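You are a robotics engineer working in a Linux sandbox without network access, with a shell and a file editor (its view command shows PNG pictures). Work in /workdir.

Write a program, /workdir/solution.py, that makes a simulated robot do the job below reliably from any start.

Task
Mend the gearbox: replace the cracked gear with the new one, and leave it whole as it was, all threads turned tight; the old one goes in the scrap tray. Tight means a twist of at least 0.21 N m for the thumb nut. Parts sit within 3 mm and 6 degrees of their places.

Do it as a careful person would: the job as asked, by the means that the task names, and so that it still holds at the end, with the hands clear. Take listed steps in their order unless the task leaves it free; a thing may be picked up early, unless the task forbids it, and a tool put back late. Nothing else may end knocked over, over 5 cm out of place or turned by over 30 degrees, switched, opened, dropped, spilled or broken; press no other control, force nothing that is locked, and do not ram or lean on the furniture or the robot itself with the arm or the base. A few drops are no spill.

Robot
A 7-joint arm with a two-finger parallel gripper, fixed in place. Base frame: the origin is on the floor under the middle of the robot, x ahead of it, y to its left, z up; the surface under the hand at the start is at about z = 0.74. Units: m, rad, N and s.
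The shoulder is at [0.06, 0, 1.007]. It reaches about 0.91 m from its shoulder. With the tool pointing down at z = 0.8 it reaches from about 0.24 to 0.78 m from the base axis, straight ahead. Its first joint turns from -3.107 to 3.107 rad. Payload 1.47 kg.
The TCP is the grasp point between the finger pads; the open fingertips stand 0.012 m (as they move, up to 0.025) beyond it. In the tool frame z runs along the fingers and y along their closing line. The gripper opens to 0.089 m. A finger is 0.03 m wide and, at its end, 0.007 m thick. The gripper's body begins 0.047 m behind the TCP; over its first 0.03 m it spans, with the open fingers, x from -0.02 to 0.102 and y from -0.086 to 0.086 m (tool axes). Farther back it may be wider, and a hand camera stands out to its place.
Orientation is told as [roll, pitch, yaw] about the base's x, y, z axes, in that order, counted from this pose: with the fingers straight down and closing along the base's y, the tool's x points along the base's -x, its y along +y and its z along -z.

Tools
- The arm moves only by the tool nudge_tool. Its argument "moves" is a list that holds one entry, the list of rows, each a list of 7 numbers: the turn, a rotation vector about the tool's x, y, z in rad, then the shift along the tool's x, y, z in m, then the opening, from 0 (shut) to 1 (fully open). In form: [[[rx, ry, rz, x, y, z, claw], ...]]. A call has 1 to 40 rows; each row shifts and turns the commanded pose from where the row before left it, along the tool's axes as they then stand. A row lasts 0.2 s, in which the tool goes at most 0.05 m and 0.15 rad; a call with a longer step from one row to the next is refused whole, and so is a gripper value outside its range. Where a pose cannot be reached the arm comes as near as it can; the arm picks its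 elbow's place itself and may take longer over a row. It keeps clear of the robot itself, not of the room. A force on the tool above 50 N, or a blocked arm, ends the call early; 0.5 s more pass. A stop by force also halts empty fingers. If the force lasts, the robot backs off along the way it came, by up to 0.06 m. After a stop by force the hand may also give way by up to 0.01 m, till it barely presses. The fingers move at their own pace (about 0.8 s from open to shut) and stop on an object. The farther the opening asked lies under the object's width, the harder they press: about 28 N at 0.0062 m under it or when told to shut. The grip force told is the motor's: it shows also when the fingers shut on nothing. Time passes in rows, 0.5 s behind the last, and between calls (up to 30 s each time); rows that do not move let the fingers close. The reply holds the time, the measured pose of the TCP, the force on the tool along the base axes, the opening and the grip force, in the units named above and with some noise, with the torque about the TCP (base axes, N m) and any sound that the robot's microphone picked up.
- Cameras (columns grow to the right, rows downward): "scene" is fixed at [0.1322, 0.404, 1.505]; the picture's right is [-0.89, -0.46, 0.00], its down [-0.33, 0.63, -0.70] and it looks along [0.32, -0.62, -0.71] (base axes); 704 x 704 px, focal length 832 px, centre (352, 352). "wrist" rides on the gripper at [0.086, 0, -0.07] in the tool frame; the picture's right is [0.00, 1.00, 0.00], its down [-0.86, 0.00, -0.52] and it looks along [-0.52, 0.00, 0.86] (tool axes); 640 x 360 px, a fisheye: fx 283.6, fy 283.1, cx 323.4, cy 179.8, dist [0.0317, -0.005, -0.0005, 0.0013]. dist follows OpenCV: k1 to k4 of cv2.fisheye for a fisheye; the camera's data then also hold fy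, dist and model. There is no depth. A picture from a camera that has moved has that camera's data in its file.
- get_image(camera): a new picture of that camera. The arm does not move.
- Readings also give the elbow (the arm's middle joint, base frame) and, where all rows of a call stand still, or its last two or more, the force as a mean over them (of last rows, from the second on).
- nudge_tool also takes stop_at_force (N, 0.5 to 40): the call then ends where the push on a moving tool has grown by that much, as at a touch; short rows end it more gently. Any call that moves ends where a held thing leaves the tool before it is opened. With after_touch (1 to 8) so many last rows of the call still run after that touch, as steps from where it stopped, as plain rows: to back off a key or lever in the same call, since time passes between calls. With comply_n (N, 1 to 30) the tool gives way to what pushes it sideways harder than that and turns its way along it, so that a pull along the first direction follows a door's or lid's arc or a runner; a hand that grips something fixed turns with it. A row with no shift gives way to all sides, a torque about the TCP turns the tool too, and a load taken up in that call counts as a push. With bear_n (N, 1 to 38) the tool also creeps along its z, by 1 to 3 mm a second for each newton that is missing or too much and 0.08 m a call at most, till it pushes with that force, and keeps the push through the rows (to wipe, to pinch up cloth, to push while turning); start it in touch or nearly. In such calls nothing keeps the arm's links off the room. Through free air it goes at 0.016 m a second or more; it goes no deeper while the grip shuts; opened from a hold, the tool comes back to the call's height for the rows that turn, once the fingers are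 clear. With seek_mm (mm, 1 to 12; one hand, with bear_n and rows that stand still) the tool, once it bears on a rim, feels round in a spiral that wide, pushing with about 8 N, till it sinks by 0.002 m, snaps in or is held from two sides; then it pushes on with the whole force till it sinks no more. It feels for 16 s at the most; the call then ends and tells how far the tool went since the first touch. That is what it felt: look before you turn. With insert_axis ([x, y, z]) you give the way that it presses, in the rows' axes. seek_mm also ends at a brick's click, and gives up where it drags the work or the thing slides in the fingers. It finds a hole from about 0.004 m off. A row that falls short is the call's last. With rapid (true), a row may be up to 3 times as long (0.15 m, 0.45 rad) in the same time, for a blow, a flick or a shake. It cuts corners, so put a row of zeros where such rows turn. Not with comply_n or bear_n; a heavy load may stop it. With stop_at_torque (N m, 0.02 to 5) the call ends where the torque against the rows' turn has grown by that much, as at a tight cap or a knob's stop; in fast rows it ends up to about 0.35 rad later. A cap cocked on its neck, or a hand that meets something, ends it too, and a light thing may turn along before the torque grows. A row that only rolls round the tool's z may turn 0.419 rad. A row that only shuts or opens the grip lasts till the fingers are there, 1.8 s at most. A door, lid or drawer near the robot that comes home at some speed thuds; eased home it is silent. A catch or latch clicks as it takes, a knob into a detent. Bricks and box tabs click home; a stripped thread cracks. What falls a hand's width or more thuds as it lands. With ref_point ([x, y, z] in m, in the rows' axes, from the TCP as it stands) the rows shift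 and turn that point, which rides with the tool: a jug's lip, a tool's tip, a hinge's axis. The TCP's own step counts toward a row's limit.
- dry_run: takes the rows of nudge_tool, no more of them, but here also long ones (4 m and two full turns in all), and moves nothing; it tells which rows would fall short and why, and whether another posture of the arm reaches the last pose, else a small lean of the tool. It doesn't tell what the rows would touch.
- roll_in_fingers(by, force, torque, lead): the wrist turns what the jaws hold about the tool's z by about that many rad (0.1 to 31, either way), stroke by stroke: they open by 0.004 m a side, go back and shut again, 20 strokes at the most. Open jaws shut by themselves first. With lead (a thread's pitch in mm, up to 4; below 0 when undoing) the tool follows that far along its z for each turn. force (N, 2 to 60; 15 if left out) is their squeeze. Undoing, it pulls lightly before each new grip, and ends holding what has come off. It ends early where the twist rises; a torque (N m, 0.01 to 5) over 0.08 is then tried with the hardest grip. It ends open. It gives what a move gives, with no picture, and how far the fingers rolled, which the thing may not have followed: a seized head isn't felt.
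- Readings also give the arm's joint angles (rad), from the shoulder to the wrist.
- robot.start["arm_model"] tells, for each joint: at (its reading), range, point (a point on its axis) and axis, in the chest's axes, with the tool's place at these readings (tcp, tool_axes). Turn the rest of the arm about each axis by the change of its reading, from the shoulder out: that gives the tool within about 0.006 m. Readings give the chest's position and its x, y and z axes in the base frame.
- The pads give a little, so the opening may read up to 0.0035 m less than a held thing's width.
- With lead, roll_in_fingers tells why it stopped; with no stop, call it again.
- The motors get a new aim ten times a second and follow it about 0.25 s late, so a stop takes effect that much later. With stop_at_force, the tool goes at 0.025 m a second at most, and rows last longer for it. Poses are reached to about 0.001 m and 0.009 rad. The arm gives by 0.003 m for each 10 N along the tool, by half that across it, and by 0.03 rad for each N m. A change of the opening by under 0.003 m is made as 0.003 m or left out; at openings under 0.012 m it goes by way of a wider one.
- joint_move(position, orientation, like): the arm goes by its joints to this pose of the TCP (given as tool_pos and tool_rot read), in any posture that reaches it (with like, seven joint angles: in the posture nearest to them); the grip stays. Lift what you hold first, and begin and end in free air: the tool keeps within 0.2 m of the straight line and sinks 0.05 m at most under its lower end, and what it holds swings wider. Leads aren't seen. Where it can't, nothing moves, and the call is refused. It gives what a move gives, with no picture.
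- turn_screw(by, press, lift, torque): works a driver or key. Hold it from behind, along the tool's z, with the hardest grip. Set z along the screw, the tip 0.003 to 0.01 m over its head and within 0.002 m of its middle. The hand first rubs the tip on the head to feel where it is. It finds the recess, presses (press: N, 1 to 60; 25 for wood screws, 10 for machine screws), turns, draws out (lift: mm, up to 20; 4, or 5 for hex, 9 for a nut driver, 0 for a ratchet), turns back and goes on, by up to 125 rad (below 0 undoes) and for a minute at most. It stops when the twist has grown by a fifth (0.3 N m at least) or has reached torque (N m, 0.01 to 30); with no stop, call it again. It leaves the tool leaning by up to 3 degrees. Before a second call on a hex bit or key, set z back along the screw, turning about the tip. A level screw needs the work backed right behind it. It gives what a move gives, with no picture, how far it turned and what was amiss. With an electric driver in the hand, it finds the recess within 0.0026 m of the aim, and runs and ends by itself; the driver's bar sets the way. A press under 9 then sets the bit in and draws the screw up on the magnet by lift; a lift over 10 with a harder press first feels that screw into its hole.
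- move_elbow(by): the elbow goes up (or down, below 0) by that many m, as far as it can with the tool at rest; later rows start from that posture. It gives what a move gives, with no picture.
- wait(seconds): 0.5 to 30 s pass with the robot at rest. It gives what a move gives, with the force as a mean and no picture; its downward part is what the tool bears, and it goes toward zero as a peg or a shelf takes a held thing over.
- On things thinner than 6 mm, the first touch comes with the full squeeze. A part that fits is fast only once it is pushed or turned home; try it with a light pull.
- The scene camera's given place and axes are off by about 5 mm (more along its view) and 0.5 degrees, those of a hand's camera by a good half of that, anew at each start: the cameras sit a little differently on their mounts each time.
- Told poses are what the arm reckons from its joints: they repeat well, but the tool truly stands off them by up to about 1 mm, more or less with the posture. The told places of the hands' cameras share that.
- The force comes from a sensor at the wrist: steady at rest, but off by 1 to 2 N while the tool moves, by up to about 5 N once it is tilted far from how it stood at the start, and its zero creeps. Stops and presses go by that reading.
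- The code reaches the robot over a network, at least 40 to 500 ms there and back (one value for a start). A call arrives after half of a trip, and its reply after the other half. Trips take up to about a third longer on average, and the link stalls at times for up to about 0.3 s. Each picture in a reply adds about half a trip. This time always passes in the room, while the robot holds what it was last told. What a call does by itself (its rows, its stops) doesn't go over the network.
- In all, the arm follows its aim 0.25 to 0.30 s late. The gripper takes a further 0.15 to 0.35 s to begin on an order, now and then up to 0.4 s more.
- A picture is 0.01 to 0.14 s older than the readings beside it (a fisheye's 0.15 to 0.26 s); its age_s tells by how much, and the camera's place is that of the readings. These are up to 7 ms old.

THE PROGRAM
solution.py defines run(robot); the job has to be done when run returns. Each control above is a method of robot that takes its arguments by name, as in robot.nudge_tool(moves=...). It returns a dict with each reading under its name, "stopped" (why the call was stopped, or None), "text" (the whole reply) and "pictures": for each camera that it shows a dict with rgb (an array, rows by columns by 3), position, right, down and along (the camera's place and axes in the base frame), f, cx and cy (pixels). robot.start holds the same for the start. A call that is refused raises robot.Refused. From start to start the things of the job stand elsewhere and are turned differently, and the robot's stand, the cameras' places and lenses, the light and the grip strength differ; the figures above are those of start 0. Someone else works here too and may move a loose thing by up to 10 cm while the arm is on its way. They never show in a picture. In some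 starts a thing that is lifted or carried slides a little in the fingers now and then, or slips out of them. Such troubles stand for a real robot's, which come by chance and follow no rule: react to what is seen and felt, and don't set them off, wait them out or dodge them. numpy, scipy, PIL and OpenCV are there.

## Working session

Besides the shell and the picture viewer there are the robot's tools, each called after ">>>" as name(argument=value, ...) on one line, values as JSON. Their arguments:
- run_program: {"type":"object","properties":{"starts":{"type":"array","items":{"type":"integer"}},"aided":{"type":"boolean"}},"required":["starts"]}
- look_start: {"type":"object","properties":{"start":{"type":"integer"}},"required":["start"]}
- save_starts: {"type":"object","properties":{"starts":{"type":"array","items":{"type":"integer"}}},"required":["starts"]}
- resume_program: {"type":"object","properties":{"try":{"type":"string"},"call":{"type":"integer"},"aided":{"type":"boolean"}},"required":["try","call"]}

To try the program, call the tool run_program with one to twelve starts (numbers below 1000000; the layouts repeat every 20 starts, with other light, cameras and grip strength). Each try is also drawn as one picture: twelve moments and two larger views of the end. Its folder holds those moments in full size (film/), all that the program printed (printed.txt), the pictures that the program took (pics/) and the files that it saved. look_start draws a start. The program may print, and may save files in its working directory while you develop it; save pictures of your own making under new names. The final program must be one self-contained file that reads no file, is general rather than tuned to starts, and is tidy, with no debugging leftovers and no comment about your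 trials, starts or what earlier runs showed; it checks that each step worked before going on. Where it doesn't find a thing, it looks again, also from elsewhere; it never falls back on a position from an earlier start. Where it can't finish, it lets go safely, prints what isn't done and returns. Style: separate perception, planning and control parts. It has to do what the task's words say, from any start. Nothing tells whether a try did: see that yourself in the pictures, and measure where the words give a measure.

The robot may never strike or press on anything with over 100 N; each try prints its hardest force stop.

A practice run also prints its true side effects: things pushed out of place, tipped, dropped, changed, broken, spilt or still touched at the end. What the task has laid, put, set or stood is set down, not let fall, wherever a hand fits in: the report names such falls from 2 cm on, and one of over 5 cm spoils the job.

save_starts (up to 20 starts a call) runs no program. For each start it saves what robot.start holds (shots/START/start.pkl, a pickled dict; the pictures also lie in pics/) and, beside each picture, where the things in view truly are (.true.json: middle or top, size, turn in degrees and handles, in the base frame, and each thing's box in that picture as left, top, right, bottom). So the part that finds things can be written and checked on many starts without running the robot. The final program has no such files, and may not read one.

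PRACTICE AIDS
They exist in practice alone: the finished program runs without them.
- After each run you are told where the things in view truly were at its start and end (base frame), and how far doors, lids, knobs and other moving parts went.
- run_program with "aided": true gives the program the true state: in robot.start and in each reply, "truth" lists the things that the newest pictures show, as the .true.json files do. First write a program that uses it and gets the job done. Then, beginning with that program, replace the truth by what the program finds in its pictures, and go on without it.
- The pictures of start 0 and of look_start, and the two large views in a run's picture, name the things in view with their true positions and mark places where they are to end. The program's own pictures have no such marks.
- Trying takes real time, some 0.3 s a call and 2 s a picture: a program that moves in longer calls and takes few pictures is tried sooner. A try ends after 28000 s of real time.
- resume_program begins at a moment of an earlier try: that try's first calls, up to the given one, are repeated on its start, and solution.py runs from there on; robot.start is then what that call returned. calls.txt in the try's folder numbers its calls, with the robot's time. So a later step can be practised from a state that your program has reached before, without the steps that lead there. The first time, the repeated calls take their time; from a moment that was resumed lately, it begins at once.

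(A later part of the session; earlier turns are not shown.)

>>> run_program(starts=[0,1,5], aided=true)

```text
start 0: the program ran to its end; ended at 949 s after 510 calls; force stops 0; side effects: none; picture: runs/011_start0/film.png
truly, at the start (base frame, m): new gear middle [0.445, -0.3, 0.762], turned -83.0 degrees; blue gear middle [0.478, -0.16, 0.784], turned -90.0 degrees; green gear middle [0.478, -0.202, 0.789], turned -90.0 degrees; acrylic cover middle [0.478, -0.16, 0.806], turned -90.0 degrees; thumb nut middle [0.478, -0.068, 0.818], turned -90.0 degrees; thumb nut middle [0.478, -0.252, 0.818], turned -90.0 degrees; cracked gear middle [0.478, -0.118, 0.779], turned -90.0 degrees; scrap tray top [0.528, 0.1, 0.744], turned -90.0 degrees; gearbox leaflet middle [0.726, -0.135, 0.873], turned -88.0 degrees; scrap tray middle [0.528, 0.1, 0.755], turned -90.0 degrees
truly, at the end (base frame, m): new gear middle [0.478, -0.118, 0.779], turned -85.0 degrees; blue gear middle [0.478, -0.16, 0.784], turned -90.0 degrees; green gear middle [0.478, -0.201, 0.789], turned -90.0 degrees; acrylic cover middle [0.478, -0.159, 0.806], turned -90.0 degrees; thumb nut middle [0.478, -0.068, 0.818], turned -55.0 degrees; thumb nut middle [0.478, -0.252, 0.818], turned -91.0 degrees; cracked gear middle [0.528, 0.095, 0.766], turned -90.0 degrees; scrap tray top [0.528, 0.1, 0.744], turned -90.0 degrees; scrap tray middle [0.528, 0.1, 0.755], turned -90.0 degrees; gearbox leaflet middle [0.726, -0.135, 0.873], turned -88.0 degrees
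The gearbox is mended.
clock 948.7 calls 510 pics 44

start 1: the program ran to its end; ended at 797 s after 487 calls; force stops 0; side effects: none; picture: runs/011_start1/film.png
truly, at the start (base frame, m): new gear middle [0.536, 0.359, 0.762], turned -106.0 degrees; blue gear middle [0.451, 0.296, 0.784], turned -45.0 degrees; green gear middle [0.481, 0.266, 0.789], turned -45.0 degrees; acrylic cover middle [0.451, 0.296, 0.806], turned -45.0 degrees; thumb nut middle [0.386, 0.361, 0.818], turned -45.0 degrees; thumb nut middle [0.516, 0.231, 0.818], turned -45.0 degrees; cracked gear middle [0.422, 0.325, 0.779], turned -45.0 degrees; scrap tray top [0.343, 0.436, 0.744], turned -147.0 degrees; scrap tray middle [0.343, 0.436, 0.755], turned -147.0 degrees
truly, at the end (base frame, m): new gear middle [0.422, 0.325, 0.779], turned -107.0 degrees; blue gear middle [0.451, 0.296, 0.784], turned -45.0 degrees; green gear middle [0.48, 0.266, 0.789], turned -45.0 degrees; acrylic cover middle [0.367, 0.206, 0.744], turned -44.0 degrees; thumb nut middle [0.2, 0.394, 0.749], turned -58.0 degrees; thumb nut middle [0.58, 0.105, 0.749], turned -170.0 degrees; cracked gear middle [0.345, 0.433, 0.766], turned -45.0 degrees; scrap tray top [0.343, 0.436, 0.744], turned -147.0 degrees; scrap tray middle [0.343, 0.436, 0.755], turned -147.0 degrees
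Trouble at 'fit the blue gear': it slipped out of the fingers
Trouble at 'fit the blue gear': it slipped out of the fingers
Trouble at 'fit the cover': the cover has slid in the fingers
Trouble at 'fit the cover': the cover has slid in the fingers
Trouble at 'fit the cover': the cover has slid in the fingers
Trouble at 'fit the cover': the cover has slid in the fingers
Trouble at 'fit the cover': it slipped out of the fingers
Not done: fit the cover; screw on the nut at the green gear; screw on the nut at the new gear
clock 797.2 calls 487 pics 52

start 5: the program ran to its end; ended at 939 s after 513 calls; force stops 0; side effects: none; picture: runs/011_start5/film.png
truly, at the start (base frame, m): new gear middle [0.517, 0.076, 0.762], turned -108.0 degrees; blue gear middle [0.522, 0.225, 0.784], turned -45.0 degrees; green gear middle [0.551, 0.195, 0.789], turned -45.0 degrees; acrylic cover middle [0.522, 0.225, 0.806], turned -45.0 degrees; thumb nut middle [0.457, 0.29, 0.818], turned -45.0 degrees; thumb nut middle [0.587, 0.16, 0.818], turned -45.0 degrees; cracked gear middle [0.492, 0.254, 0.779], turned -45.0 degrees; scrap tray top [0.412, 0.359, 0.744], turned 32.0 degrees; scrap tray middle [0.412, 0.359, 0.755], turned 32.0 degrees
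truly, at the end (base frame, m): new gear middle [0.493, 0.255, 0.779], turned -109.0 degrees; blue gear middle [0.522, 0.225, 0.784], turned 131.0 degrees; green gear middle [0.552, 0.195, 0.789], turned -65.0 degrees; acrylic cover middle [0.522, 0.224, 0.806], turned -45.0 degrees; thumb nut middle [0.457, 0.29, 0.818], turned 32.0 degrees; thumb nut middle [0.587, 0.16, 0.818], turned -107.0 degrees; cracked gear middle [0.413, 0.36, 0.766], turned -45.0 degrees; scrap tray top [0.412, 0.359, 0.744], turned 32.0 degrees; scrap tray middle [0.412, 0.359, 0.755], turned 32.0 degrees; gearbox leaflet middle [0.769, 0.375, 0.873], turned -27.0 degrees
The gearbox is mended.
clock 938.8 calls 513 pics 44
```

```bash
cd /workdir && wc -l runs/011_start*/trace.txt && grep -n -E "^> attempt|!!|TRUE|fit_pose.*\[\[[-0-9.e, ]*\]\]\)" runs/011_start1/trace.txt | cut -c1-260 | sed -n '1,90p'
```

```text
   894 runs/011_start0/trace.txt
   929 runs/011_start1/trace.txt
   902 runs/011_start5/trace.txt
  2725 total
1:> attempt(survey the table, method, None)
143:    . fit_pose(P([347.3, 434.4, 740.4] 0.611 t0.0), [[0.008, 0.0, 0.0], [0.0, 0.008, 0.0]], [[0.0, 0.0, 0.15]]) -> [P([345.3, 436.1, 740.4] 0.566 t0.0), [0.9431]]
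144:    . fit_pose(P([341.3, 437.4, 740.4] 0.524 t0.0), [[0.008, 0.0, 0.0], [0.0, 0.008, 0.0]], [[0.0, 0.0, 0.15]]) -> [P([343.3, 435.7, 740.4] 0.583 t0.0), [0.8320]]
145:    . fit_pose(P([341.3, 440.4, 740.4] 0.524 t0.0), [[0.008, 0.0, 0.0], [0.0, 0.008, 0.0]], [[0.0, 0.0, 0.15]]) -> [P([342.5, 438.4, 740.4] 0.553 t0.0), [0.7412]]
152:> attempt(take off the nut at the green gear, method, nut at the green gear)
268:> attempt(take off the nut at the new gear, method, nut at the new gear)
359:> attempt(take off the cover, method, cover)
388:      . fit_pose(P([367.0, 206.3, 740.4] 2.349 t0.0), [[0.005, 0.0, 0.0], [0.0, 0.005, 0.0]], [[0.0, 0.0, 0.06]]) -> [P([366.4, 206.2, 740.4] 2.348 t0.0), [0.9259, 0.9108, 0.9017, 0.8649, 0.9430, 0.8767]]
391:> attempt(take off the green gear, method, green gear)
398:        . fit_pose(P([481.0, 265.7, 777.4] 2.354 t0.0), [[0.0, 0.0, 0.012]]) -> [P([481.0, 265.7, 778.1] 2.354 t0.0), [0.9066]]
423:> attempt(take off the blue gear, method, blue gear)
430:        . fit_pose(P([451.3, 295.4, 767.4] 2.354 t0.0), [[0.0, 0.0, 0.012]]) -> [P([451.3, 295.4, 768.5] 2.354 t0.0), [0.8026]]
459:> attempt(put the cracked gear in the tray, method, cracked gear)
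466:        . fit_pose(P([421.7, 325.2, 757.4] 2.354 t0.0), [[0.0, 0.0, 0.012]]) -> [P([421.7, 325.2, 759.2] 2.354 t0.0), [0.8078]]
482:      #246 PIC 18 wrist TRUE cracked gear [-0.6 -0.1 30.9] tilt 0
483:      . fit_pose(P([345.3, 436.1, 740.4] 0.566 t0.0), [[0.005, 0.0, 0.0], [0.0, 0.005, 0.0]], [[0.0, 0.0, 0.15]]) -> [P([345.5, 433.8, 740.4] 0.568 t0.0), [0.8097]]
497:      . fit_pose(P([345.5, 433.8, 740.4] 0.568 t0.0), [[0.005, 0.0, 0.0], [0.0, 0.005, 0.0]], [[0.0, 0.0, 0.15]]) -> [P([345.0, 434.7, 740.4] 0.571 t0.0), [0.8040]]
500:> attempt(fit the new gear, method, new gear)
531:        #273 PIC 22 wrist TRUE new gear [-1.1  0.2 30.9] tilt 1
532:        . fit_pose(P([421.9, 325.4, 814.0] -0.786 t0.3), [[0.0042, -0.0042, 0.0]]) -> [P([422.0, 325.4, 814.0] -0.786 t0.3), [0.7780, 0.7469]]
537:      #276 PIC 23 wrist TRUE new gear [ 0.3  0.4 31.1] tilt 1
538:      . fit_pose(P([422.2, 325.6, 806.2] -0.786 t0.3), [[0.0042, -0.0042, 0.0]]) -> [P([422.2, 325.6, 806.2] -0.786 t0.3), [0.7792, 0.7380]]
548:      . fit_pose(P([421.7, 325.2, 757.4] 2.354 t0.0), [[0.0, 0.0, 0.012]]) -> [P([421.7, 325.2, 757.4] 2.354 t0.0), [0.7829]]
551:> attempt(fit the blue gear, method, blue gear)
571:      !! Slipped('it slipped out of the fingers')
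572:    !! Slipped('it slipped out of the fingers')
595:      !! Slipped('it slipped out of the fingers')
596:    !! Slipped('it slipped out of the fingers')
636:        #326 PIC 32 wrist TRUE blue gear [-1.3 -0.  30.5] tilt 0
637:        . fit_pose(P([451.4, 295.5, 814.5] 2.349 t0.2), [[0.0042, -0.0043, 0.0]]) -> [P([452.0, 294.9, 814.5] 2.349 t0.2), [0.7490, 0.7528]]
648:      . fit_pose(P([451.3, 295.4, 767.4] 2.354 t0.0), [[0.0, 0.0, 0.012]]) -> [P([451.3, 295.4, 768.0] 2.354 t0.0), [0.8718]]
651:> attempt(fit the green gear, method, green gear)
684:        #353 PIC 36 wrist TRUE green gear [-1.   0.4 25. ] tilt 0
685:        . fit_pose(P([480.4, 266.1, 814.1] 2.358 t0.3), [[0.0043, -0.0042, 0.0]]) -> [P([480.5, 266.0, 814.1] 2.358 t0.3), [0.7879, 0.7656]]
700:      . fit_pose(P([481.0, 265.7, 777.4] 2.354 t0.0), [[0.0, 0.0, 0.012]]) -> [P([481.0, 265.7, 778.1] 2.354 t0.0), [0.9252]]
703:> attempt(fit the cover, method, cover)
710:        . fit_pose(P([366.4, 206.2, 740.4] 2.348 t0.0), [[0.005, 0.0, 0.0], [0.0, 0.005, 0.0]], [[0.0, 0.0, 0.06]]) -> [P([366.3, 206.5, 740.4] 2.350 t0.0), [0.9392, 0.9571, 0.8674, 0.8333, 0.9273, 0.9353]]
721:        . fit_pose(P([366.3, 206.5, 740.4] 2.350 t0.0), [[0.005, 0.0, 0.0], [0.0, 0.005, 0.0]], [[0.0, 0.0, 0.06]]) -> [P([366.4, 206.1, 740.4] 2.350 t0.0), [0.8918, 0.8966, 0.8388, 0.9419, 0.8237, 0.7805]]
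732:        #380 PIC 40 wrist TRUE acrylic cover [-1.2  0.2 22.1] tilt 0
733:        . fit_pose(P([450.9, 295.3, 828.2] 2.356 t0.3), [[0.0042, -0.0042, 0.0]]) -> [P([451.0, 295.3, 828.2] 2.356 t0.3), [0.4722, 0.0895, 0.9164, 0.6091, 0.2945, 0.7970]]
734:        !! Trouble('the cover has slid in the fingers')
735:      !! Trouble('the cover has slid in the fingers')
736:    !! Trouble('the cover has slid in the fingers')
756:        . fit_pose(P([366.5, 206.3, 740.4] 2.356 t0.0), [[0.005, 0.0, 0.0], [0.0, 0.005, 0.0]], [[0.0, 0.0, 0.06]]) -> [P([366.1, 206.4, 740.4] 2.357 t0.0), [0.9442, 0.9463, 0.8742, 0.8177, 0.9239, 0.9198]]
767:        . fit_pose(P([366.1, 206.4, 740.4] 2.357 t0.0), [[0.005, 0.0, 0.0], [0.0, 0.005, 0.0]], [[0.0, 0.0, 0.06]]) -> [P([366.2, 206.3, 740.4] 2.356 t0.0), [0.8864, 0.9305, 0.8413, 0.9403, 0.8137, 0.8060]]
782:        #408 PIC 43 wrist TRUE acrylic cover [ 0.3  0.  22.3] tilt 1
783:        . fit_pose(P([451.1, 294.9, 828.6] 2.356 t0.2), [[0.0042, -0.0042, 0.0]]) -> [P([451.4, 294.6, 828.6] 2.356 t0.2), [0.4731, -0.0134, 0.9219, 0.6081, 0.2441, 0.7898]]
784:        !! Trouble('the cover has slid in the fingers')
785:      !! Trouble('the cover has slid in the fingers')
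786:    !! Trouble('the cover has slid in the fingers')
806:        . fit_pose(P([366.8, 204.5, 740.4] 2.356 t0.0), [[0.005, 0.0, 0.0], [0.0, 0.005, 0.0]], [[0.0, 0.0, 0.06]]) -> [P([366.6, 204.9, 740.4] 2.359 t0.0), [0.9496, 0.9548, 0.8525, 0.8303, 0.9316, 0.9318]]
817:        . fit_pose(P([366.6, 204.9, 740.4] 2.359 t0.0), [[0.005, 0.0, 0.0], [0.0, 0.005, 0.0]], [[0.0, 0.0, 0.06]]) -> [P([366.6, 205.0, 740.4] 2.360 t0.0), [0.8894, 0.9157, 0.8396, 0.9375, 0.7911, 0.7920]]
832:        #436 PIC 46 wrist TRUE acrylic cover [ 0.8  0.2 21.9] tilt 1
833:        . fit_pose(P([451.7, 295.5, 827.9] 2.355 t0.3), [[0.0042, -0.0042, -0.0]]) -> [P([452.1, 295.1, 827.9] 2.355 t0.3), [0.4920, 0.0590, 0.8873, 0.5457, 0.3776, 0.6930]]
834:        !! Trouble('the cover has slid in the fingers')
835:      !! Trouble('the cover has slid in the fingers')
836:    !! Trouble('the cover has slid in the fingers')
856:        . fit_pose(P([366.2, 204.8, 740.4] 2.354 t0.0), [[0.005, 0.0, 0.0], [0.0, 0.005, 0.0]], [[0.0, 0.0, 0.06]]) -> [P([366.3, 204.7, 740.4] 2.356 t0.0), [0.9456, 0.9507, 0.8560, 0.8386, 0.9264, 0.9347]]
862:        . fit_pose(P([366.3, 204.7, 740.4] 2.356 t0.0), [[0.005, 0.0, 0.0], [0.0, 0.005, 0.0]], [[0.0, 0.0, 0.06]]) -> [P([366.4, 204.5, 740.4] 2.357 t0.0), [0.8911, 0.9186, 0.8408, 0.9454, 0.8223, 0.8107]]
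877:        #459 PIC 49 wrist TRUE acrylic cover [-0.1 -0.2 21.8] tilt 0
878:        . fit_pose(P([451.4, 294.3, 828.4] 2.355 t0.3), [[0.0042, -0.0042, 0.0]]) -> [P([452.0, 293.7, 828.4] 2.355 t0.3), [0.4793, -0.0181, 0.9289, 0.6652, 0.2176, 0.7712]]
879:        !! Trouble('the cover has slid in the fingers')
880:      !! Trouble('the cover has slid in the fingers')
881:    !! Trouble('the cover has slid in the fingers')
901:        . fit_pose(P([367.3, 205.6, 740.4] 2.354 t0.0), [[0.005, 0.0, 0.0], [0.0, 0.005, 0.0]], [[0.0, 0.0, 0.06]]) -> [P([366.7, 205.5, 740.4] 2.357 t0.0), [0.9454, 0.9354, 0.8581, 0.8237, 0.9234, 0.9286]]
912:        . fit_pose(P([366.7, 205.5, 740.4] 2.357 t0.0), [[0.005, 0.0, 0.0], [0.0, 0.005, 0.0]], [[0.0, 0.0, 0.06]]) -> [P([366.7, 205.3, 740.4] 2.357 t0.0), [0.8792, 0.9213, 0.8450, 0.9393, 0.8231, 0.8007]]
923:      !! Slipped('it slipped out of the fingers')
924:    !! Slipped('it slipped out of the fingers')
```

View /workdir/runs/011_start1/film.png

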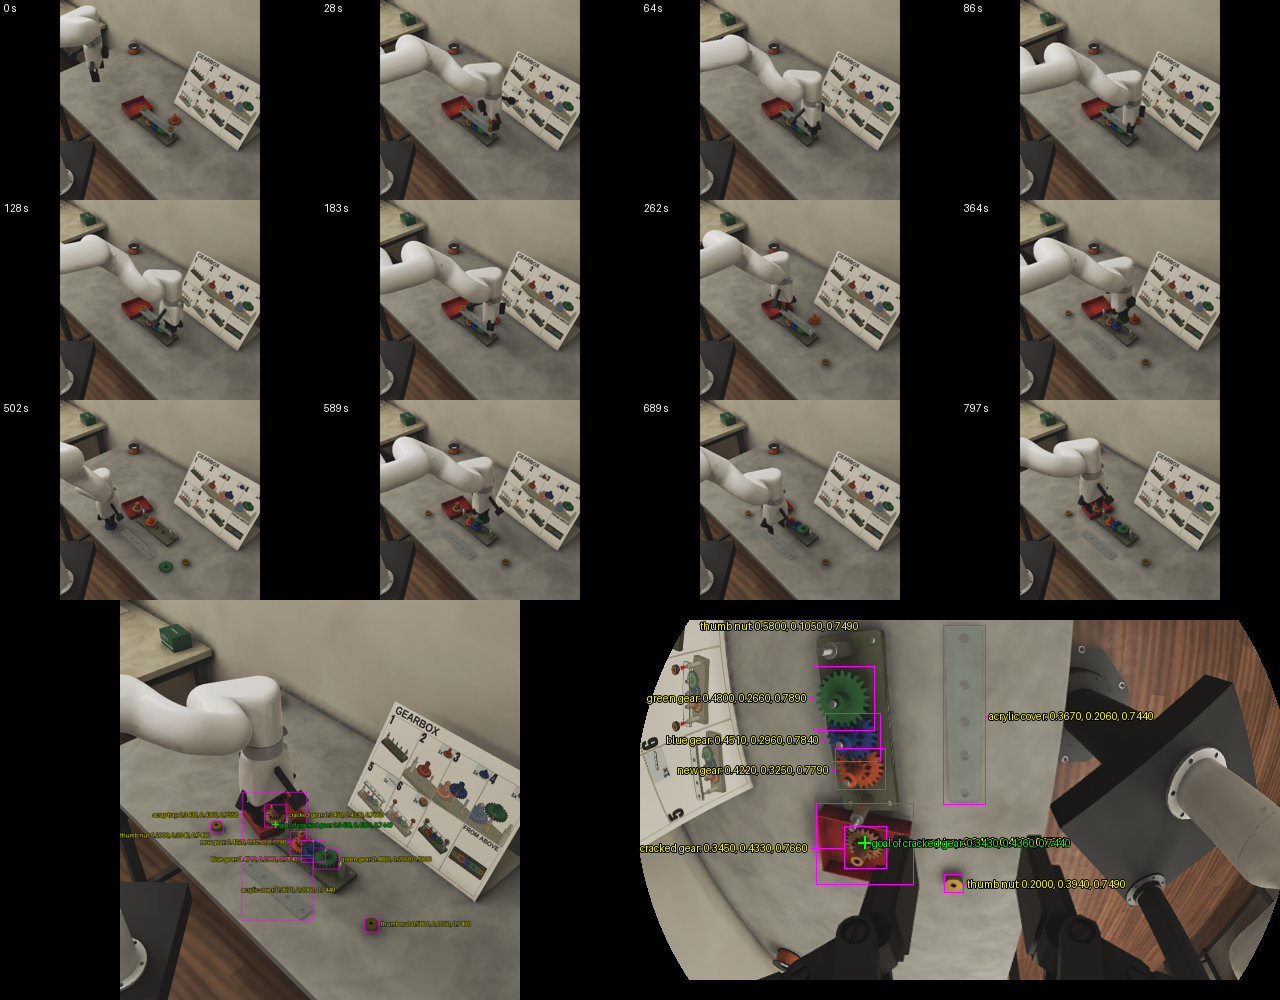

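```bash
cd /workdir && sed -n '562,580p;588,600p;916,929p' runs/011_start1/trace.txt | cut -c1-280; echo; sed -n '526,547p' runs/011_start1/trace.txt | cut -c1-250
```

```text
        #287 2r  t499 p[225.7, 314.8, 806.9] r[0.0, -0.002, 2.358] F[-0.1, -0.4, -0.2] Tz0.0 w0.0329 q7 1.84  
      > sight(blue gear)
        #288 PIC 26 wrist
        . fit_pose(P([225.6, 315.0, 740.4] 2.359 t0.0), [[0.005, 0.0, 0.0], [0.0, 0.005, 0.0]], []) -> [P([225.5, 314.9, 740.4] 2.359 t0.0), [0.8375, 0.9724]]
      < sight True
      > close_on(blue gear)
        #289 6r {'stop_at_force': 6.0} t501 p[225.8, 315.1, 787.1] r[0.002, -0.002, 2.356] F[-0.2, -0.4, -0.3] Tz0.01 w0.0329 q7 1.87  
        #290 1r  t502 p[225.8, 315.2, 787.3] r[0.0, -0.002, 2.356] F[-0.2, -0.4, -0.19] Tz0.0 w0.0173 q7 1.87  
      #291 5r  t504 p[225.6, 315.5, 875.6] r[0.0, 0.004, 2.356] F[-0.1, -0.6, -0.3] Tz0.01 w0.0000 q7 1.80 stopped in row 5: the held thing left the tool; the commanded pose is now the measured one 
      !! Slipped('it slipped out of the fingers')
    !! Slipped('it slipped out of the fingers')
  > recover()
    #292 1r  t505 p[225.8, 315.3, 875.4] r[0.004, 0.004, 2.356] F[-0.15, -0.48, -0.28] Tz0.0 w0.0441 q7 1.80  
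  > fit_gear(blue gear)
    > pick_up(blue gear)
      #293 1r  t507 p[225.8, 315.3, 875.4] r[0.004, 0.004, 2.356] F[-0.16, -0.47, -0.26] Tz0.01 w0.0319 q7 1.80  
      #294 3r  t508 p[225.3, 315.0, 867.0] r[-0.003, -0.004, 2.356] F[-0.3, -0.3, -0.3] Tz0.01 w0.0319 q7 1.79  
      > sight(blue gear)
        #295 PIC 27 wrist
        #299 PIC 28 wrist
        . fit_pose(P([224.3, 315.4, 740.4] 2.359 t0.0), [[0.005, 0.0, 0.0], [0.0, 0.005, 0.0]], []) -> [P([224.1, 315.2, 740.4] 2.359 t0.0), [0.8300, 0.9705]]
      < sight True
      > close_on(blue gear)
        #300 6r {'stop_at_force': 6.0} t516 p[224.3, 315.7, 786.6] r[-0.003, -0.002, 2.356] F[-0.2, -0.3, -0.2] Tz0.0 w0.0319 q7 1.87  
        #301 1r  t518 p[224.2, 315.6, 786.5] r[-0.003, -0.002, 2.356] F[-0.12, -0.24, -0.19] Tz0.0 w0.0173 q7 1.87  
      #302 5r  t519 p[223.4, 314.9, 870.4] r[-0.003, -0.004, 2.356] F[-0.2, -0.4, -0.6] Tz0.0 w0.0000 q7 1.79 stopped in row 4: the held thing left the tool; the commanded pose is now the measured one 
      !! Slipped('it slipped out of the fingers')
    !! Slipped('it slipped out of the fingers')
  > recover()
    #303 1r  t521 p[223.4, 314.8, 870.6] r[-0.003, -0.002, 2.356] F[-0.02, -0.23, -0.36] Tz0.0 w0.0445 q7 1.79  
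  > fit_gear(blue gear)
    > pick_up(blue gear)
      #479 2r  t785 p[367.0, 204.9, 780.0] r[0.003, 0.0, 2.354] F[-0.1, -0.6, -0.2] Tz0.0 w0.0524 q7 1.40  
      #480 2r  t786 p[365.8, 206.1, 780.1] r[0.003, 0.0, 2.354] F[0.0, -0.5, -0.1] Tz0.0 w0.0524 q7 1.41  
      #481 2r  t788 p[367.1, 205.2, 780.2] r[0.003, 0.0, 2.363] F[0.0, -0.6, -0.2] Tz0.0 w0.0524 q7 1.40  
      > close_on(cover)
        #482 4r {'stop_at_force': 6.0} t789 p[367.0, 205.0, 766.0] r[0.003, 0.0, 2.363] F[-0.1, -0.6, 0.1] Tz0.0 w0.0524 q7 1.42  
        #483 1r  t791 p[366.9, 204.9, 766.1] r[0.003, 0.0, 2.363] F[-0.15, -0.7, 0.35] Tz0.04 w0.0380 q7 1.42  
      #484 5r  t792 p[366.3, 204.4, 853.9] r[-0.001, 0.004, 2.363] F[0.1, -0.6, -0.3] Tz0.0 w0.0152 q7 1.32 stopped in row 5: the held thing left the tool; the commanded pose is now the measured one 
      !! Slipped('it slipped out of the fingers')
    !! Slipped('it slipped out of the fingers')
  > recover()
    #485 1r  t794 p[366.3, 204.4, 853.7] r[0.001, 0.002, 2.363] F[-0.06, -0.72, -0.19] Tz0.0 w0.0441 q7 1.32  
    #486 2r  t795 p[366.3, 204.6, 866.8] r[-0.001, 0.002, 2.363] F[0.0, -0.7, -0.2] Tz-0.01 w0.0441 q7 1.31  
< attempt False
#487 6r  t797 p[365.5, 204.3, 990.7] r[-0.001, 0.002, 2.363] F[0.0, -0.7, -0.3] Tz0.0 w0.0441 q7 1.29  

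      #270 5r  t470 p[536.0, 358.2, 895.0] r[0.002, -0.002, 2.356] F[-0.2, -0.2, -1.0] Tz-0.01 w0.0181 q7 1.44  
    > offer(new gear, 2.3544, 0.0680)
      #271 6r  t472 p[421.7, 325.0, 894.5] r[0.002, -0.002, 2.356] F[-0.2, -0.4, -0.8] Tz0.0 w0.0181 q7 1.52  
      #272 3r  t473 p[421.7, 325.3, 866.9] r[-0.005, 0.003, 2.356] F[-0.3, -0.3, -0.7] Tz0.0 w0.0181 q7 1.54  
      > check_hold(new gear)
        #273 PIC 22 wrist TRUE new gear [-1.1  0.2 30.9] tilt 1
        . fit_pose(P([421.9, 325.4, 814.0] -0.786 t0.3), [[0.0042, -0.0042, 0.0]]) -> [P([422.0, 325.4, 814.0] -0.786 t0.3), [0.7780, 0.7469]]
    < offer 0.8103
    #274 31r {'stop_at_force': 4.0} t476 p[422.0, 325.5, 859.2] r[-0.004, 0.003, 2.356] F[-0.5, -0.5, -0.2] Tz0.01 w0.0181 q7 1.54 stopped in row 7: the force on the tool changed by as much as was asked; the commanded pose now lies on the ro 
    #275 27r {'stop_at_force': 4.0} t477 p[421.9, 325.5, 859.1] r[-0.005, 0.003, 2.356] F[-0.5, -0.3, -0.5] Tz0.0 w0.0181 q7 1.54 stopped in row 3: the force on the tool changed by as much as was asked; the commanded pose now lies on the ro 
    > check_hold(new gear)
      #276 PIC 23 wrist TRUE new gear [ 0.3  0.4 31.1] tilt 1
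      . fit_pose(P([422.2, 325.6, 806.2] -0.786 t0.3), [[0.0042, -0.0042, 0.0]]) -> [P([422.2, 325.6, 806.2] -0.786 t0.3), [0.7792, 0.7380]]
    #277 3r {'bear_n': 5, 'seek_mm': 5} t484 p[422.4, 325.1, 810.4] r[0.002, -0.002, 2.356] F[-0.63, -0.51, 0.69] Tz0.01 w0.0177 q7 1.54 stopped in row 3: it sank and bears again, or is held from two sides; the commanded pose is now the measured o ['
    #278 3r {'stop_at_force': 4.0} t486 p[422.4, 325.2, 810.4] r[0.0, -0.002, 2.356] F[-0.3, -0.4, 0.1] Tz0.01 w0.0177 q7 1.54 stopped in row 3: the force on the tool changed by as much as was asked; the commanded pose now lies on the ro 
    > leave_mounted(new gear)
      > let_go(new gear)
        #279 1r  t487 p[422.5, 325.2, 810.4] r[0.0, -0.002, 2.356] F[-0.27, -0.38, -0.06] Tz0.01 w0.0329 q7 1.54  
        #280 3r  t488 p[422.3, 324.9, 835.0] r[0.0, -0.002, 2.356] F[-0.2, -0.4, -0.1] Tz0.0 w0.0329 q7 1.53  
        #281 3r  t490 p[422.3, 325.4, 867.2] r[0.0, -0.002, 2.356] F[-0.4, -0.3, -0.2] Tz0.01 w0.0329 q7 1.53  
    > is_seated(new gear)
      #282 PIC 24 wrist
```

```bash
cd /workdir && awk '/attempt\(take off the nut at the new/,/attempt\(take off the cover/' runs/011_start5/trace.txt | grep -v "^ *[<>]" | cut -c1-200 | sed -n '1,12p;44,70p' | sed 's/^ *//'; echo;  awk '/attempt\(screw on the nut at the new/,0' runs/011_start5/trace.txt | cut -c1-230 | sed 's/^ *//' | sed -n '22,60p;84,125p'
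```

```text
#110 1r  t186 p[541.2, -20.0, 865.7] r[0.003, 0.0, -1.796] F[-0.26, -0.14, -0.25] Tz0.0 w0.0440 q7 -1.46  
#111 13r  t189 p[455.6, 290.6, 866.8] r[-0.004, 0.0, -1.798] F[-0.1, -0.2, -0.5] Tz0.0 w0.0440 q7 -0.73  
#112 11r  t192 p[456.2, 290.2, 866.3] r[0.005, 0.0, 0.958] F[-0.14, -0.37, -0.36] Tz-0.01 w0.0440 q7 2.71  
#113 2r {'stop_at_force': 6.0} t193 p[456.4, 290.4, 859.2] r[0.005, 0.0, 0.96] F[0.0, -0.4, -0.1] Tz-0.01 w0.0440 q7 2.70  
#114 2r  t194 p[455.1, 289.9, 859.3] r[0.005, 0.0, 0.96] F[-0.2, -0.4, -0.2] Tz-0.02 w0.0440 q7 2.70  
#115 2r  t195 p[456.6, 290.1, 858.9] r[0.005, 0.0, 0.96] F[-0.2, -0.1, -0.3] Tz-0.02 w0.0440 q7 2.70  
#116 2r  t196 p[456.5, 290.1, 859.0] r[0.005, 0.0, 0.96] F[-0.3, -0.1, -0.1] Tz-0.02 w0.0440 q7 2.70  
#117 2r  t198 p[455.4, 289.7, 859.1] r[0.005, 0.0, 0.96] F[-0.1, -0.2, -0.3] Tz-0.01 w0.0440 q7 2.70  
#118 2r  t199 p[455.4, 289.7, 859.1] r[0.005, 0.0, 0.96] F[-0.1, -0.1, -0.4] Tz-0.02 w0.0440 q7 2.70  
#119 6r {'stop_at_force': 6.0} t201 p[455.6, 289.7, 838.0] r[0.005, 0.002, 0.96] F[0.2, -0.2, -0.2] Tz-0.01 w0.0440 q7 2.68  
#120 1r  t202 p[456.1, 289.5, 838.3] r[0.005, 0.0, 0.96] F[0.96, -0.67, -0.01] Tz0.01 w0.0296 q7 2.68  
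#121 14r  t206 p[456.0, 289.9, 839.1] r[0.002, 0.0, 0.148] F[0.0, -0.5, 0.2] Tz0.01 w0.0292 q7 -2.61  
#153 1r  t266 p[456.2, 290.0, 843.6] r[-0.002, 0.0, 0.166] F[-0.8, -0.6, -1.3] Tz0.01 w0.0296 q7 -2.62  
#154 1r  t267 p[456.3, 290.1, 843.7] r[0.0, 0.0, 0.166] F[-0.32, -0.09, -0.5] Tz0.0 w0.0436 q7 -2.62  
#155 16r  t271 p[456.1, 289.4, 843.5] r[0.002, -0.002, 1.03] F[-0.12, -0.01, -0.17] Tz0.0 w0.0436 q7 2.64  
#156 2r  t272 p[455.7, 290.5, 843.7] r[0.002, -0.002, 1.032] F[-0.1, 0.0, -0.4] Tz-0.01 w0.0436 q7 2.64  
#157 2r  t273 p[456.2, 289.4, 843.5] r[0.002, -0.002, 1.03] F[0.1, -0.1, -0.2] Tz0.0 w0.0436 q7 2.64  
#158 2r  t275 p[456.1, 289.5, 843.5] r[0.001, -0.001, 1.032] F[0.2, 0.0, -0.2] Tz-0.01 w0.0436 q7 2.64  
#159 2r  t276 p[455.7, 290.5, 843.7] r[0.001, -0.001, 1.032] F[0.2, -0.1, 0.0] Tz0.0 w0.0436 q7 2.64  
#160 2r  t277 p[455.7, 290.4, 843.7] r[0.001, -0.001, 1.032] F[0.1, -0.1, 0.0] Tz0.0 w0.0436 q7 2.64  
#161 1r {'stop_at_force': 6.0} t278 p[455.7, 290.4, 843.7] r[0.001, -0.001, 1.032] F[0.2, -0.1, -0.1] Tz-0.01 w0.0436 q7 2.64  
#162 1r  t280 p[456.1, 289.5, 843.6] r[0.001, -0.001, 1.032] F[0.53, 0.21, 0.02] Tz-0.01 w0.0296 q7 2.64  
#163 14r  t283 p[456.0, 289.8, 844.7] r[0.0, 0.002, 0.189] F[0.3, -0.2, -0.1] Tz-0.05 w0.0296 q7 -2.65  
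#164 4r  t285 p[456.0, 289.8, 844.7] r[0.0, 0.002, 0.187] F[1.67, 1.14, -4.25] Tz0.02 w0.0296 q7 -2.65  
#165 1r  t286 p[456.0, 289.9, 844.7] r[0.002, 0.002, 0.187] F[-0.8, -0.4, -0.4] Tz0.01 w0.0296 q7 -2.65  
#166 1r  t287 p[456.1, 289.9, 844.9] r[0.002, 0.002, 0.187] F[-0.21, -0.04, -0.46] Tz-0.01 w0.0436 q7 -2.65  
#167 16r  t291 p[455.7, 289.9, 844.5] r[0.003, -0.002, 1.025] F[-0.06, 0.09, -0.22] Tz-0.01 w0.0436 q7 2.65  
#168 1r {'stop_at_force': 6.0} t292 p[455.7, 289.9, 844.5] r[0.003, -0.002, 1.027] F[-0.19, -0.1, -0.37] Tz-0.01 w0.0436 q7 2.65  
#169 1r  t293 p[456.3, 289.7, 844.6] r[0.003, -0.002, 1.025] F[0.54, -0.42, -0.33] Tz-0.01 w0.0284 q7 2.65  
#170 14r  t297 p[456.0, 290.2, 845.6] r[0.001, 0.0, 0.187] F[0.2, 0.3, -0.1] Tz-0.01 w0.0284 q7 -2.65  
#171 4r  t298 p[455.8, 290.2, 848.5] r[0.002, 0.0, 0.184] F[0.0, 0.41, -1.01] Tz-0.02 w0.0284 q7 -2.65  
#172 5r {'stop_at_force': 8} t300 p[456.0, 290.1, 856.3] r[0.002, 0.0, 0.184] F[-0.5, -0.2, -0.8] Tz-0.02 w0.0284 q7 -2.65  
#173 2r  t301 p[456.1, 290.5, 869.9] r[0.002, 0.0, 0.184] F[-0.2, -0.2, -1.2] Tz0.0 w0.0284 q7 -2.66  
#174 3r  t302 p[456.2, 290.1, 870.0] r[0.0, 0.0, -0.784] F[-0.5, -0.1, -0.7] Tz-0.01 w0.0284 q7 -1.70  
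#175 10r  t305 p[270.4, 314.5, 870.8] r[-0.002, -0.003, -1.651] F[-0.2, -0.3, -0.8] Tz-0.01 w0.0284 q7 -0.56  
#176 19r {'stop_at_force': 5.0} t310 p[270.5, 314.9, 779.4] r[-0.002, -0.003, -1.651] F[-0.4, -0.3, -0.4] Tz-0.01 w0.0284 q7 -0.47  
#177 10r {'stop_at_force': 3.0} t312 p[270.9, 314.8, 768.3] r[-0.002, -0.003, -1.651] F[-0.5, 0.0, 0.1] Tz-0.01 w0.0284 q7 -0.45 stopped in row 8: the force on the tool changed by as much as w
#178 1r  t313 p[270.9, 314.9, 768.3] r[-0.002, -0.003, -1.651] F[-0.41, 0.12, -0.05] Tz-0.01 w0.0436 q7 -0.45  
#179 3r  t314 p[271.1, 314.4, 793.3] r[-0.002, -0.003, -1.651] F[0.2, -0.3, -0.1] Tz0.0 w0.0436 q7 -0.49  

#449 1r  t801 p[269.5, 313.4, 767.6] r[-0.001, -0.001, -2.883] F[-0.19, 0.11, -0.74] Tz0.0 w0.0288 q7 0.75  
#450 5r  t802 p[270.3, 313.4, 870.3] r[-0.003, -0.001, -2.883] F[-0.2, 0.3, -1.8] Tz0.0 w0.0288 q7 0.68  
#451 9r  t805 p[456.5, 289.4, 870.0] r[-0.003, -0.001, -2.883] F[-0.2, 0.4, -1.7] Tz0.0 w0.0288 q7 0.37  
#452 10r  t808 p[456.0, 289.6, 870.2] r[0.002, 0.0, 0.284] F[-0.21, 0.15, -1.62] Tz0.0 w0.0288 q7 -2.75  
> offer(nut at the new gear, None, 0.0820)
#453 3r  t809 p[456.1, 289.6, 870.2] r[0.002, 0.0, 0.284] F[-0.2, 0.2, -1.5] Tz0.0 w0.0288 q7 -2.75  
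#454 3r  t810 p[455.4, 290.4, 855.8] r[-0.007, -0.002, 0.293] F[-0.4, 0.3, -1.5] Tz0.0 w0.0288 q7 -2.73  
> check_hold(nut at the new gear)
#455 PIC 42 wrist TRUE thumb nut [ 0.5 -0.1 18.8] tilt 0
. fit_pose(P([454.9, 290.0, 827.7] 0.293 t0.4), [[-0.0057, -0.0017, -0.0]]) -> [P([455.1, 290.1, 827.7] 0.293 t0.4), [0.9453]]
#456 2r  t812 p[456.6, 290.8, 855.3] r[-0.007, -0.004, 0.293] F[-0.2, 0.3, -1.5] Tz0.0 w0.0288 q7 -2.73  
#457 2r  t813 p[456.9, 289.9, 856.1] r[-0.007, -0.004, 0.291] F[-0.3, 0.1, -1.8] Tz0.01 w0.0288 q7 -2.74  
#458 2r  t814 p[455.2, 290.4, 855.6] r[-0.007, -0.003, 0.293] F[-0.3, 0.0, -1.5] Tz-0.01 w0.0288 q7 -2.73  
#459 2r  t815 p[456.7, 289.9, 855.3] r[-0.007, -0.003, 0.293] F[-0.5, 0.5, -1.6] Tz0.0 w0.0288 q7 -2.74  
#460 2r  t816 p[456.7, 290.0, 855.3] r[-0.007, -0.003, 0.293] F[-0.6, 0.5, -1.5] Tz0.0 w0.0288 q7 -2.74  
< offer 0.8376
#461 8r {'stop_at_force': 4.0} t818 p[456.8, 290.2, 845.0] r[-0.005, -0.004, 0.293] F[-0.1, 0.1, -0.3] Tz-0.01 w0.0288 q7 -2.73 stopped in row 8: the force on the tool changed by as much as was asked; the commanded pose now 
#462 19r {'bear_n': 4, 'stop_at_torque': 0.15} t823 p[456.7, 290.3, 843.9] r[-0.002, 0.002, 1.035] F[-1.1, -0.3, 3.7] Tz0.03 w0.0284 q7 2.67  
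> comes_away(-1.6200)
#463 4r  t824 p[456.7, 290.3, 843.9] r[0.0, 0.003, 1.04] F[0.48, 1.29, -2.81] Tz-0.02 w0.0284 q7 2.66  
#464 5r {'stop_at_force': 8} t826 p[456.7, 290.3, 843.9] r[0.0, 0.004, 1.042] F[-0.8, -0.3, -1.7] Tz-0.03 w0.0284 q7 2.66 stopped in row 4: the force on the tool changed by as much as was asked; the commanded pose now lies
< comes_away False
> rewind(nut at the new gear, -2.8000, 0.8443)
#465 1r  t827 p[456.7, 290.4, 844.0] r[0.0, 0.004, 1.042] F[-0.33, 0.0, -1.21] Tz0.0 w0.0436 q7 2.66  
#466 16r  t831 p[456.4, 289.9, 843.9] r[-0.002, 0.002, 0.217] F[-0.06, 0.13, -0.84] Tz0.0 w0.0436 q7 -2.64  
#467 2r  t832 p[456.4, 290.0, 843.9] r[-0.002, 0.0, 0.217] F[-0.1, 0.1, -0.9] Tz0.0 w0.0436 q7 -2.64  
#468 2r  t833 p[456.4, 290.0, 843.9] r[-0.002, 0.002, 0.217] F[0.0, 0.1, -0.9] Tz0.0 w0.0436 q7 -2.64  
#469 2r  t834 p[455.2, 289.6, 844.0] r[-0.002, 0.0, 0.217] F[-0.1, 0.3, -0.8] Tz0.0 w0.0436 q7 -2.64  
#470 2r  t836 p[455.9, 289.7, 844.1] r[-0.002, 0.002, 0.217] F[0.0, 0.2, -0.7] Tz-0.01 w0.0436 q7 -2.64  
#471 1r  t837 p[455.7, 289.9, 844.2] r[-0.004, 0.002, 0.217] F[-0.23, 0.18, -0.55] Tz0.0 w0.0296 q7 -2.64  
#472 14r {'stop_at_torque': 0.12} t841 p[456.0, 289.6, 843.0] r[-0.004, 0.003, 1.054] F[0.8, -1.6, -0.1] Tz-0.02 w0.0296 q7 2.65  
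> rewind(nut at the new gear, -2.8000, 0.8432)
#473 1r  t842 p[455.8, 290.6, 842.8] r[-0.004, 0.003, 1.054] F[0.3, -0.34, -0.77] Tz-0.01 w0.0436 q7 2.65  
#474 16r  t846 p[455.7, 290.2, 842.6] r[0.0, -0.003, 0.229] F[-0.08, 0.43, -1.04] Tz-0.02 w0.0436 q7 -2.65  
#475 1r  t848 p[455.9, 290.0, 842.8] r[0.0, -0.003, 0.229] F[0.07, -0.32, -1.1] Tz0.0 w0.0300 q7 -2.65  
#476 14r {'stop_at_torque': 0.12} t852 p[456.0, 289.5, 841.3] r[0.0, 0.002, 1.054] F[0.4, -2.3, 0.2] Tz-0.01 w0.0300 q7 2.65  
> rewind(nut at the new gear, -2.8000, 0.8422)
#477 1r  t853 p[455.8, 290.5, 841.6] r[0.0, 0.002, 1.054] F[0.06, -0.81, -0.52] Tz0.0 w0.0436 q7 2.65  
#478 16r  t857 p[455.6, 290.2, 841.1] r[-0.009, -0.002, 0.223] F[-0.46, 0.25, -0.86] Tz0.0 w0.0440 q7 -2.63  
#499 22r {'stop_at_torque': 0.12} t906 p[456.3, 289.5, 837.6] r[0.0, 0.002, 1.373] F[0.4, 0.0, -0.8] Tz-0.24 w0.0284 q7 2.33 stopped in row 22: the torque grew by the amount asked; the commanded pose is now the measured one 
> rewind(nut at the new gear, -0.5000, 0.8380)
#500 1r  t908 p[456.3, 289.5, 837.6] r[0.0, 0.002, 1.375] F[0.08, -0.03, -0.91] Tz-0.02 w0.0436 q7 2.33  
#501 10r  t911 p[455.9, 289.2, 837.7] r[0.004, -0.002, -2.075] F[-0.17, 0.2, -0.91] Tz0.0 w0.0436 q7 -0.40  
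#502 2r  t912 p[456.3, 290.7, 837.3] r[0.004, -0.002, -2.077] F[-0.1, 0.3, -0.8] Tz-0.01 w0.0436 q7 -0.40  
#503 2r  t913 p[456.1, 289.3, 837.5] r[0.004, -0.002, -2.077] F[0.2, 0.3, -0.8] Tz-0.01 w0.0436 q7 -0.40  
#504 2r  t914 p[455.4, 290.5, 837.6] r[0.004, -0.002, -2.077] F[0.2, 0.2, -1.0] Tz0.0 w0.0436 q7 -0.40  
#505 2r  t915 p[456.0, 289.3, 837.4] r[0.004, -0.002, -2.077] F[0.1, 0.2, -0.8] Tz0.01 w0.0436 q7 -0.40  
#506 2r  t916 p[455.5, 290.4, 837.3] r[0.004, -0.002, -2.077] F[0.0, 0.4, -0.8] Tz0.0 w0.0436 q7 -0.40  
#507 roll_in_fingers {'by': 1.5, 'force': 60, 'torque': 0.33, 'lead': 1.25} t932 p[456.3, 290.4, 836.8] r[0.002, -0.004, -2.578] F[-0.16, 0.25, -0.98] Tz-0.01 w0.0448 q7 0.09 the twist at the wrist rose to the torque asked for
#508 1r  t933 p[456.3, 290.4, 836.8] r[0.002, -0.004, -2.578] F[-0.22, 0.22, -0.98] Tz-0.01 w0.0448 q7 0.09  
#509 3r  t934 p[456.2, 290.2, 857.4] r[0.002, -0.004, -2.579] F[-0.1, 0.3, -1.2] Tz0.0 w0.0448 q7 0.09  
#510 2r  t935 p[456.4, 290.1, 865.8] r[0.002, -0.004, -2.579] F[-0.2, 0.2, -1.4] Tz-0.01 w0.0448 q7 0.08  
#511 3r  t937 p[456.1, 290.0, 865.3] r[0.004, 0.003, -2.578] F[0.2, 0.3, -1.4] Tz-0.01 w0.0448 q7 0.09  
> is_seated(nut at the new gear)
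#512 PIC 43 wrist
. fit_pose(P([455.9, 289.9, 809.5] 2.357 t0.0), [[0.0, 0.0, 0.012]]) -> [P([455.9, 289.9, 809.6] 2.357 t0.0), [0.9826]]
< is_seated True
< attempt True
#513 6r  t939 p[455.9, 289.3, 990.5] r[-0.005, 0.005, -2.58] F[0.1, 0.5, -1.1] Tz0.0 w0.0448 q7 0.07  
```

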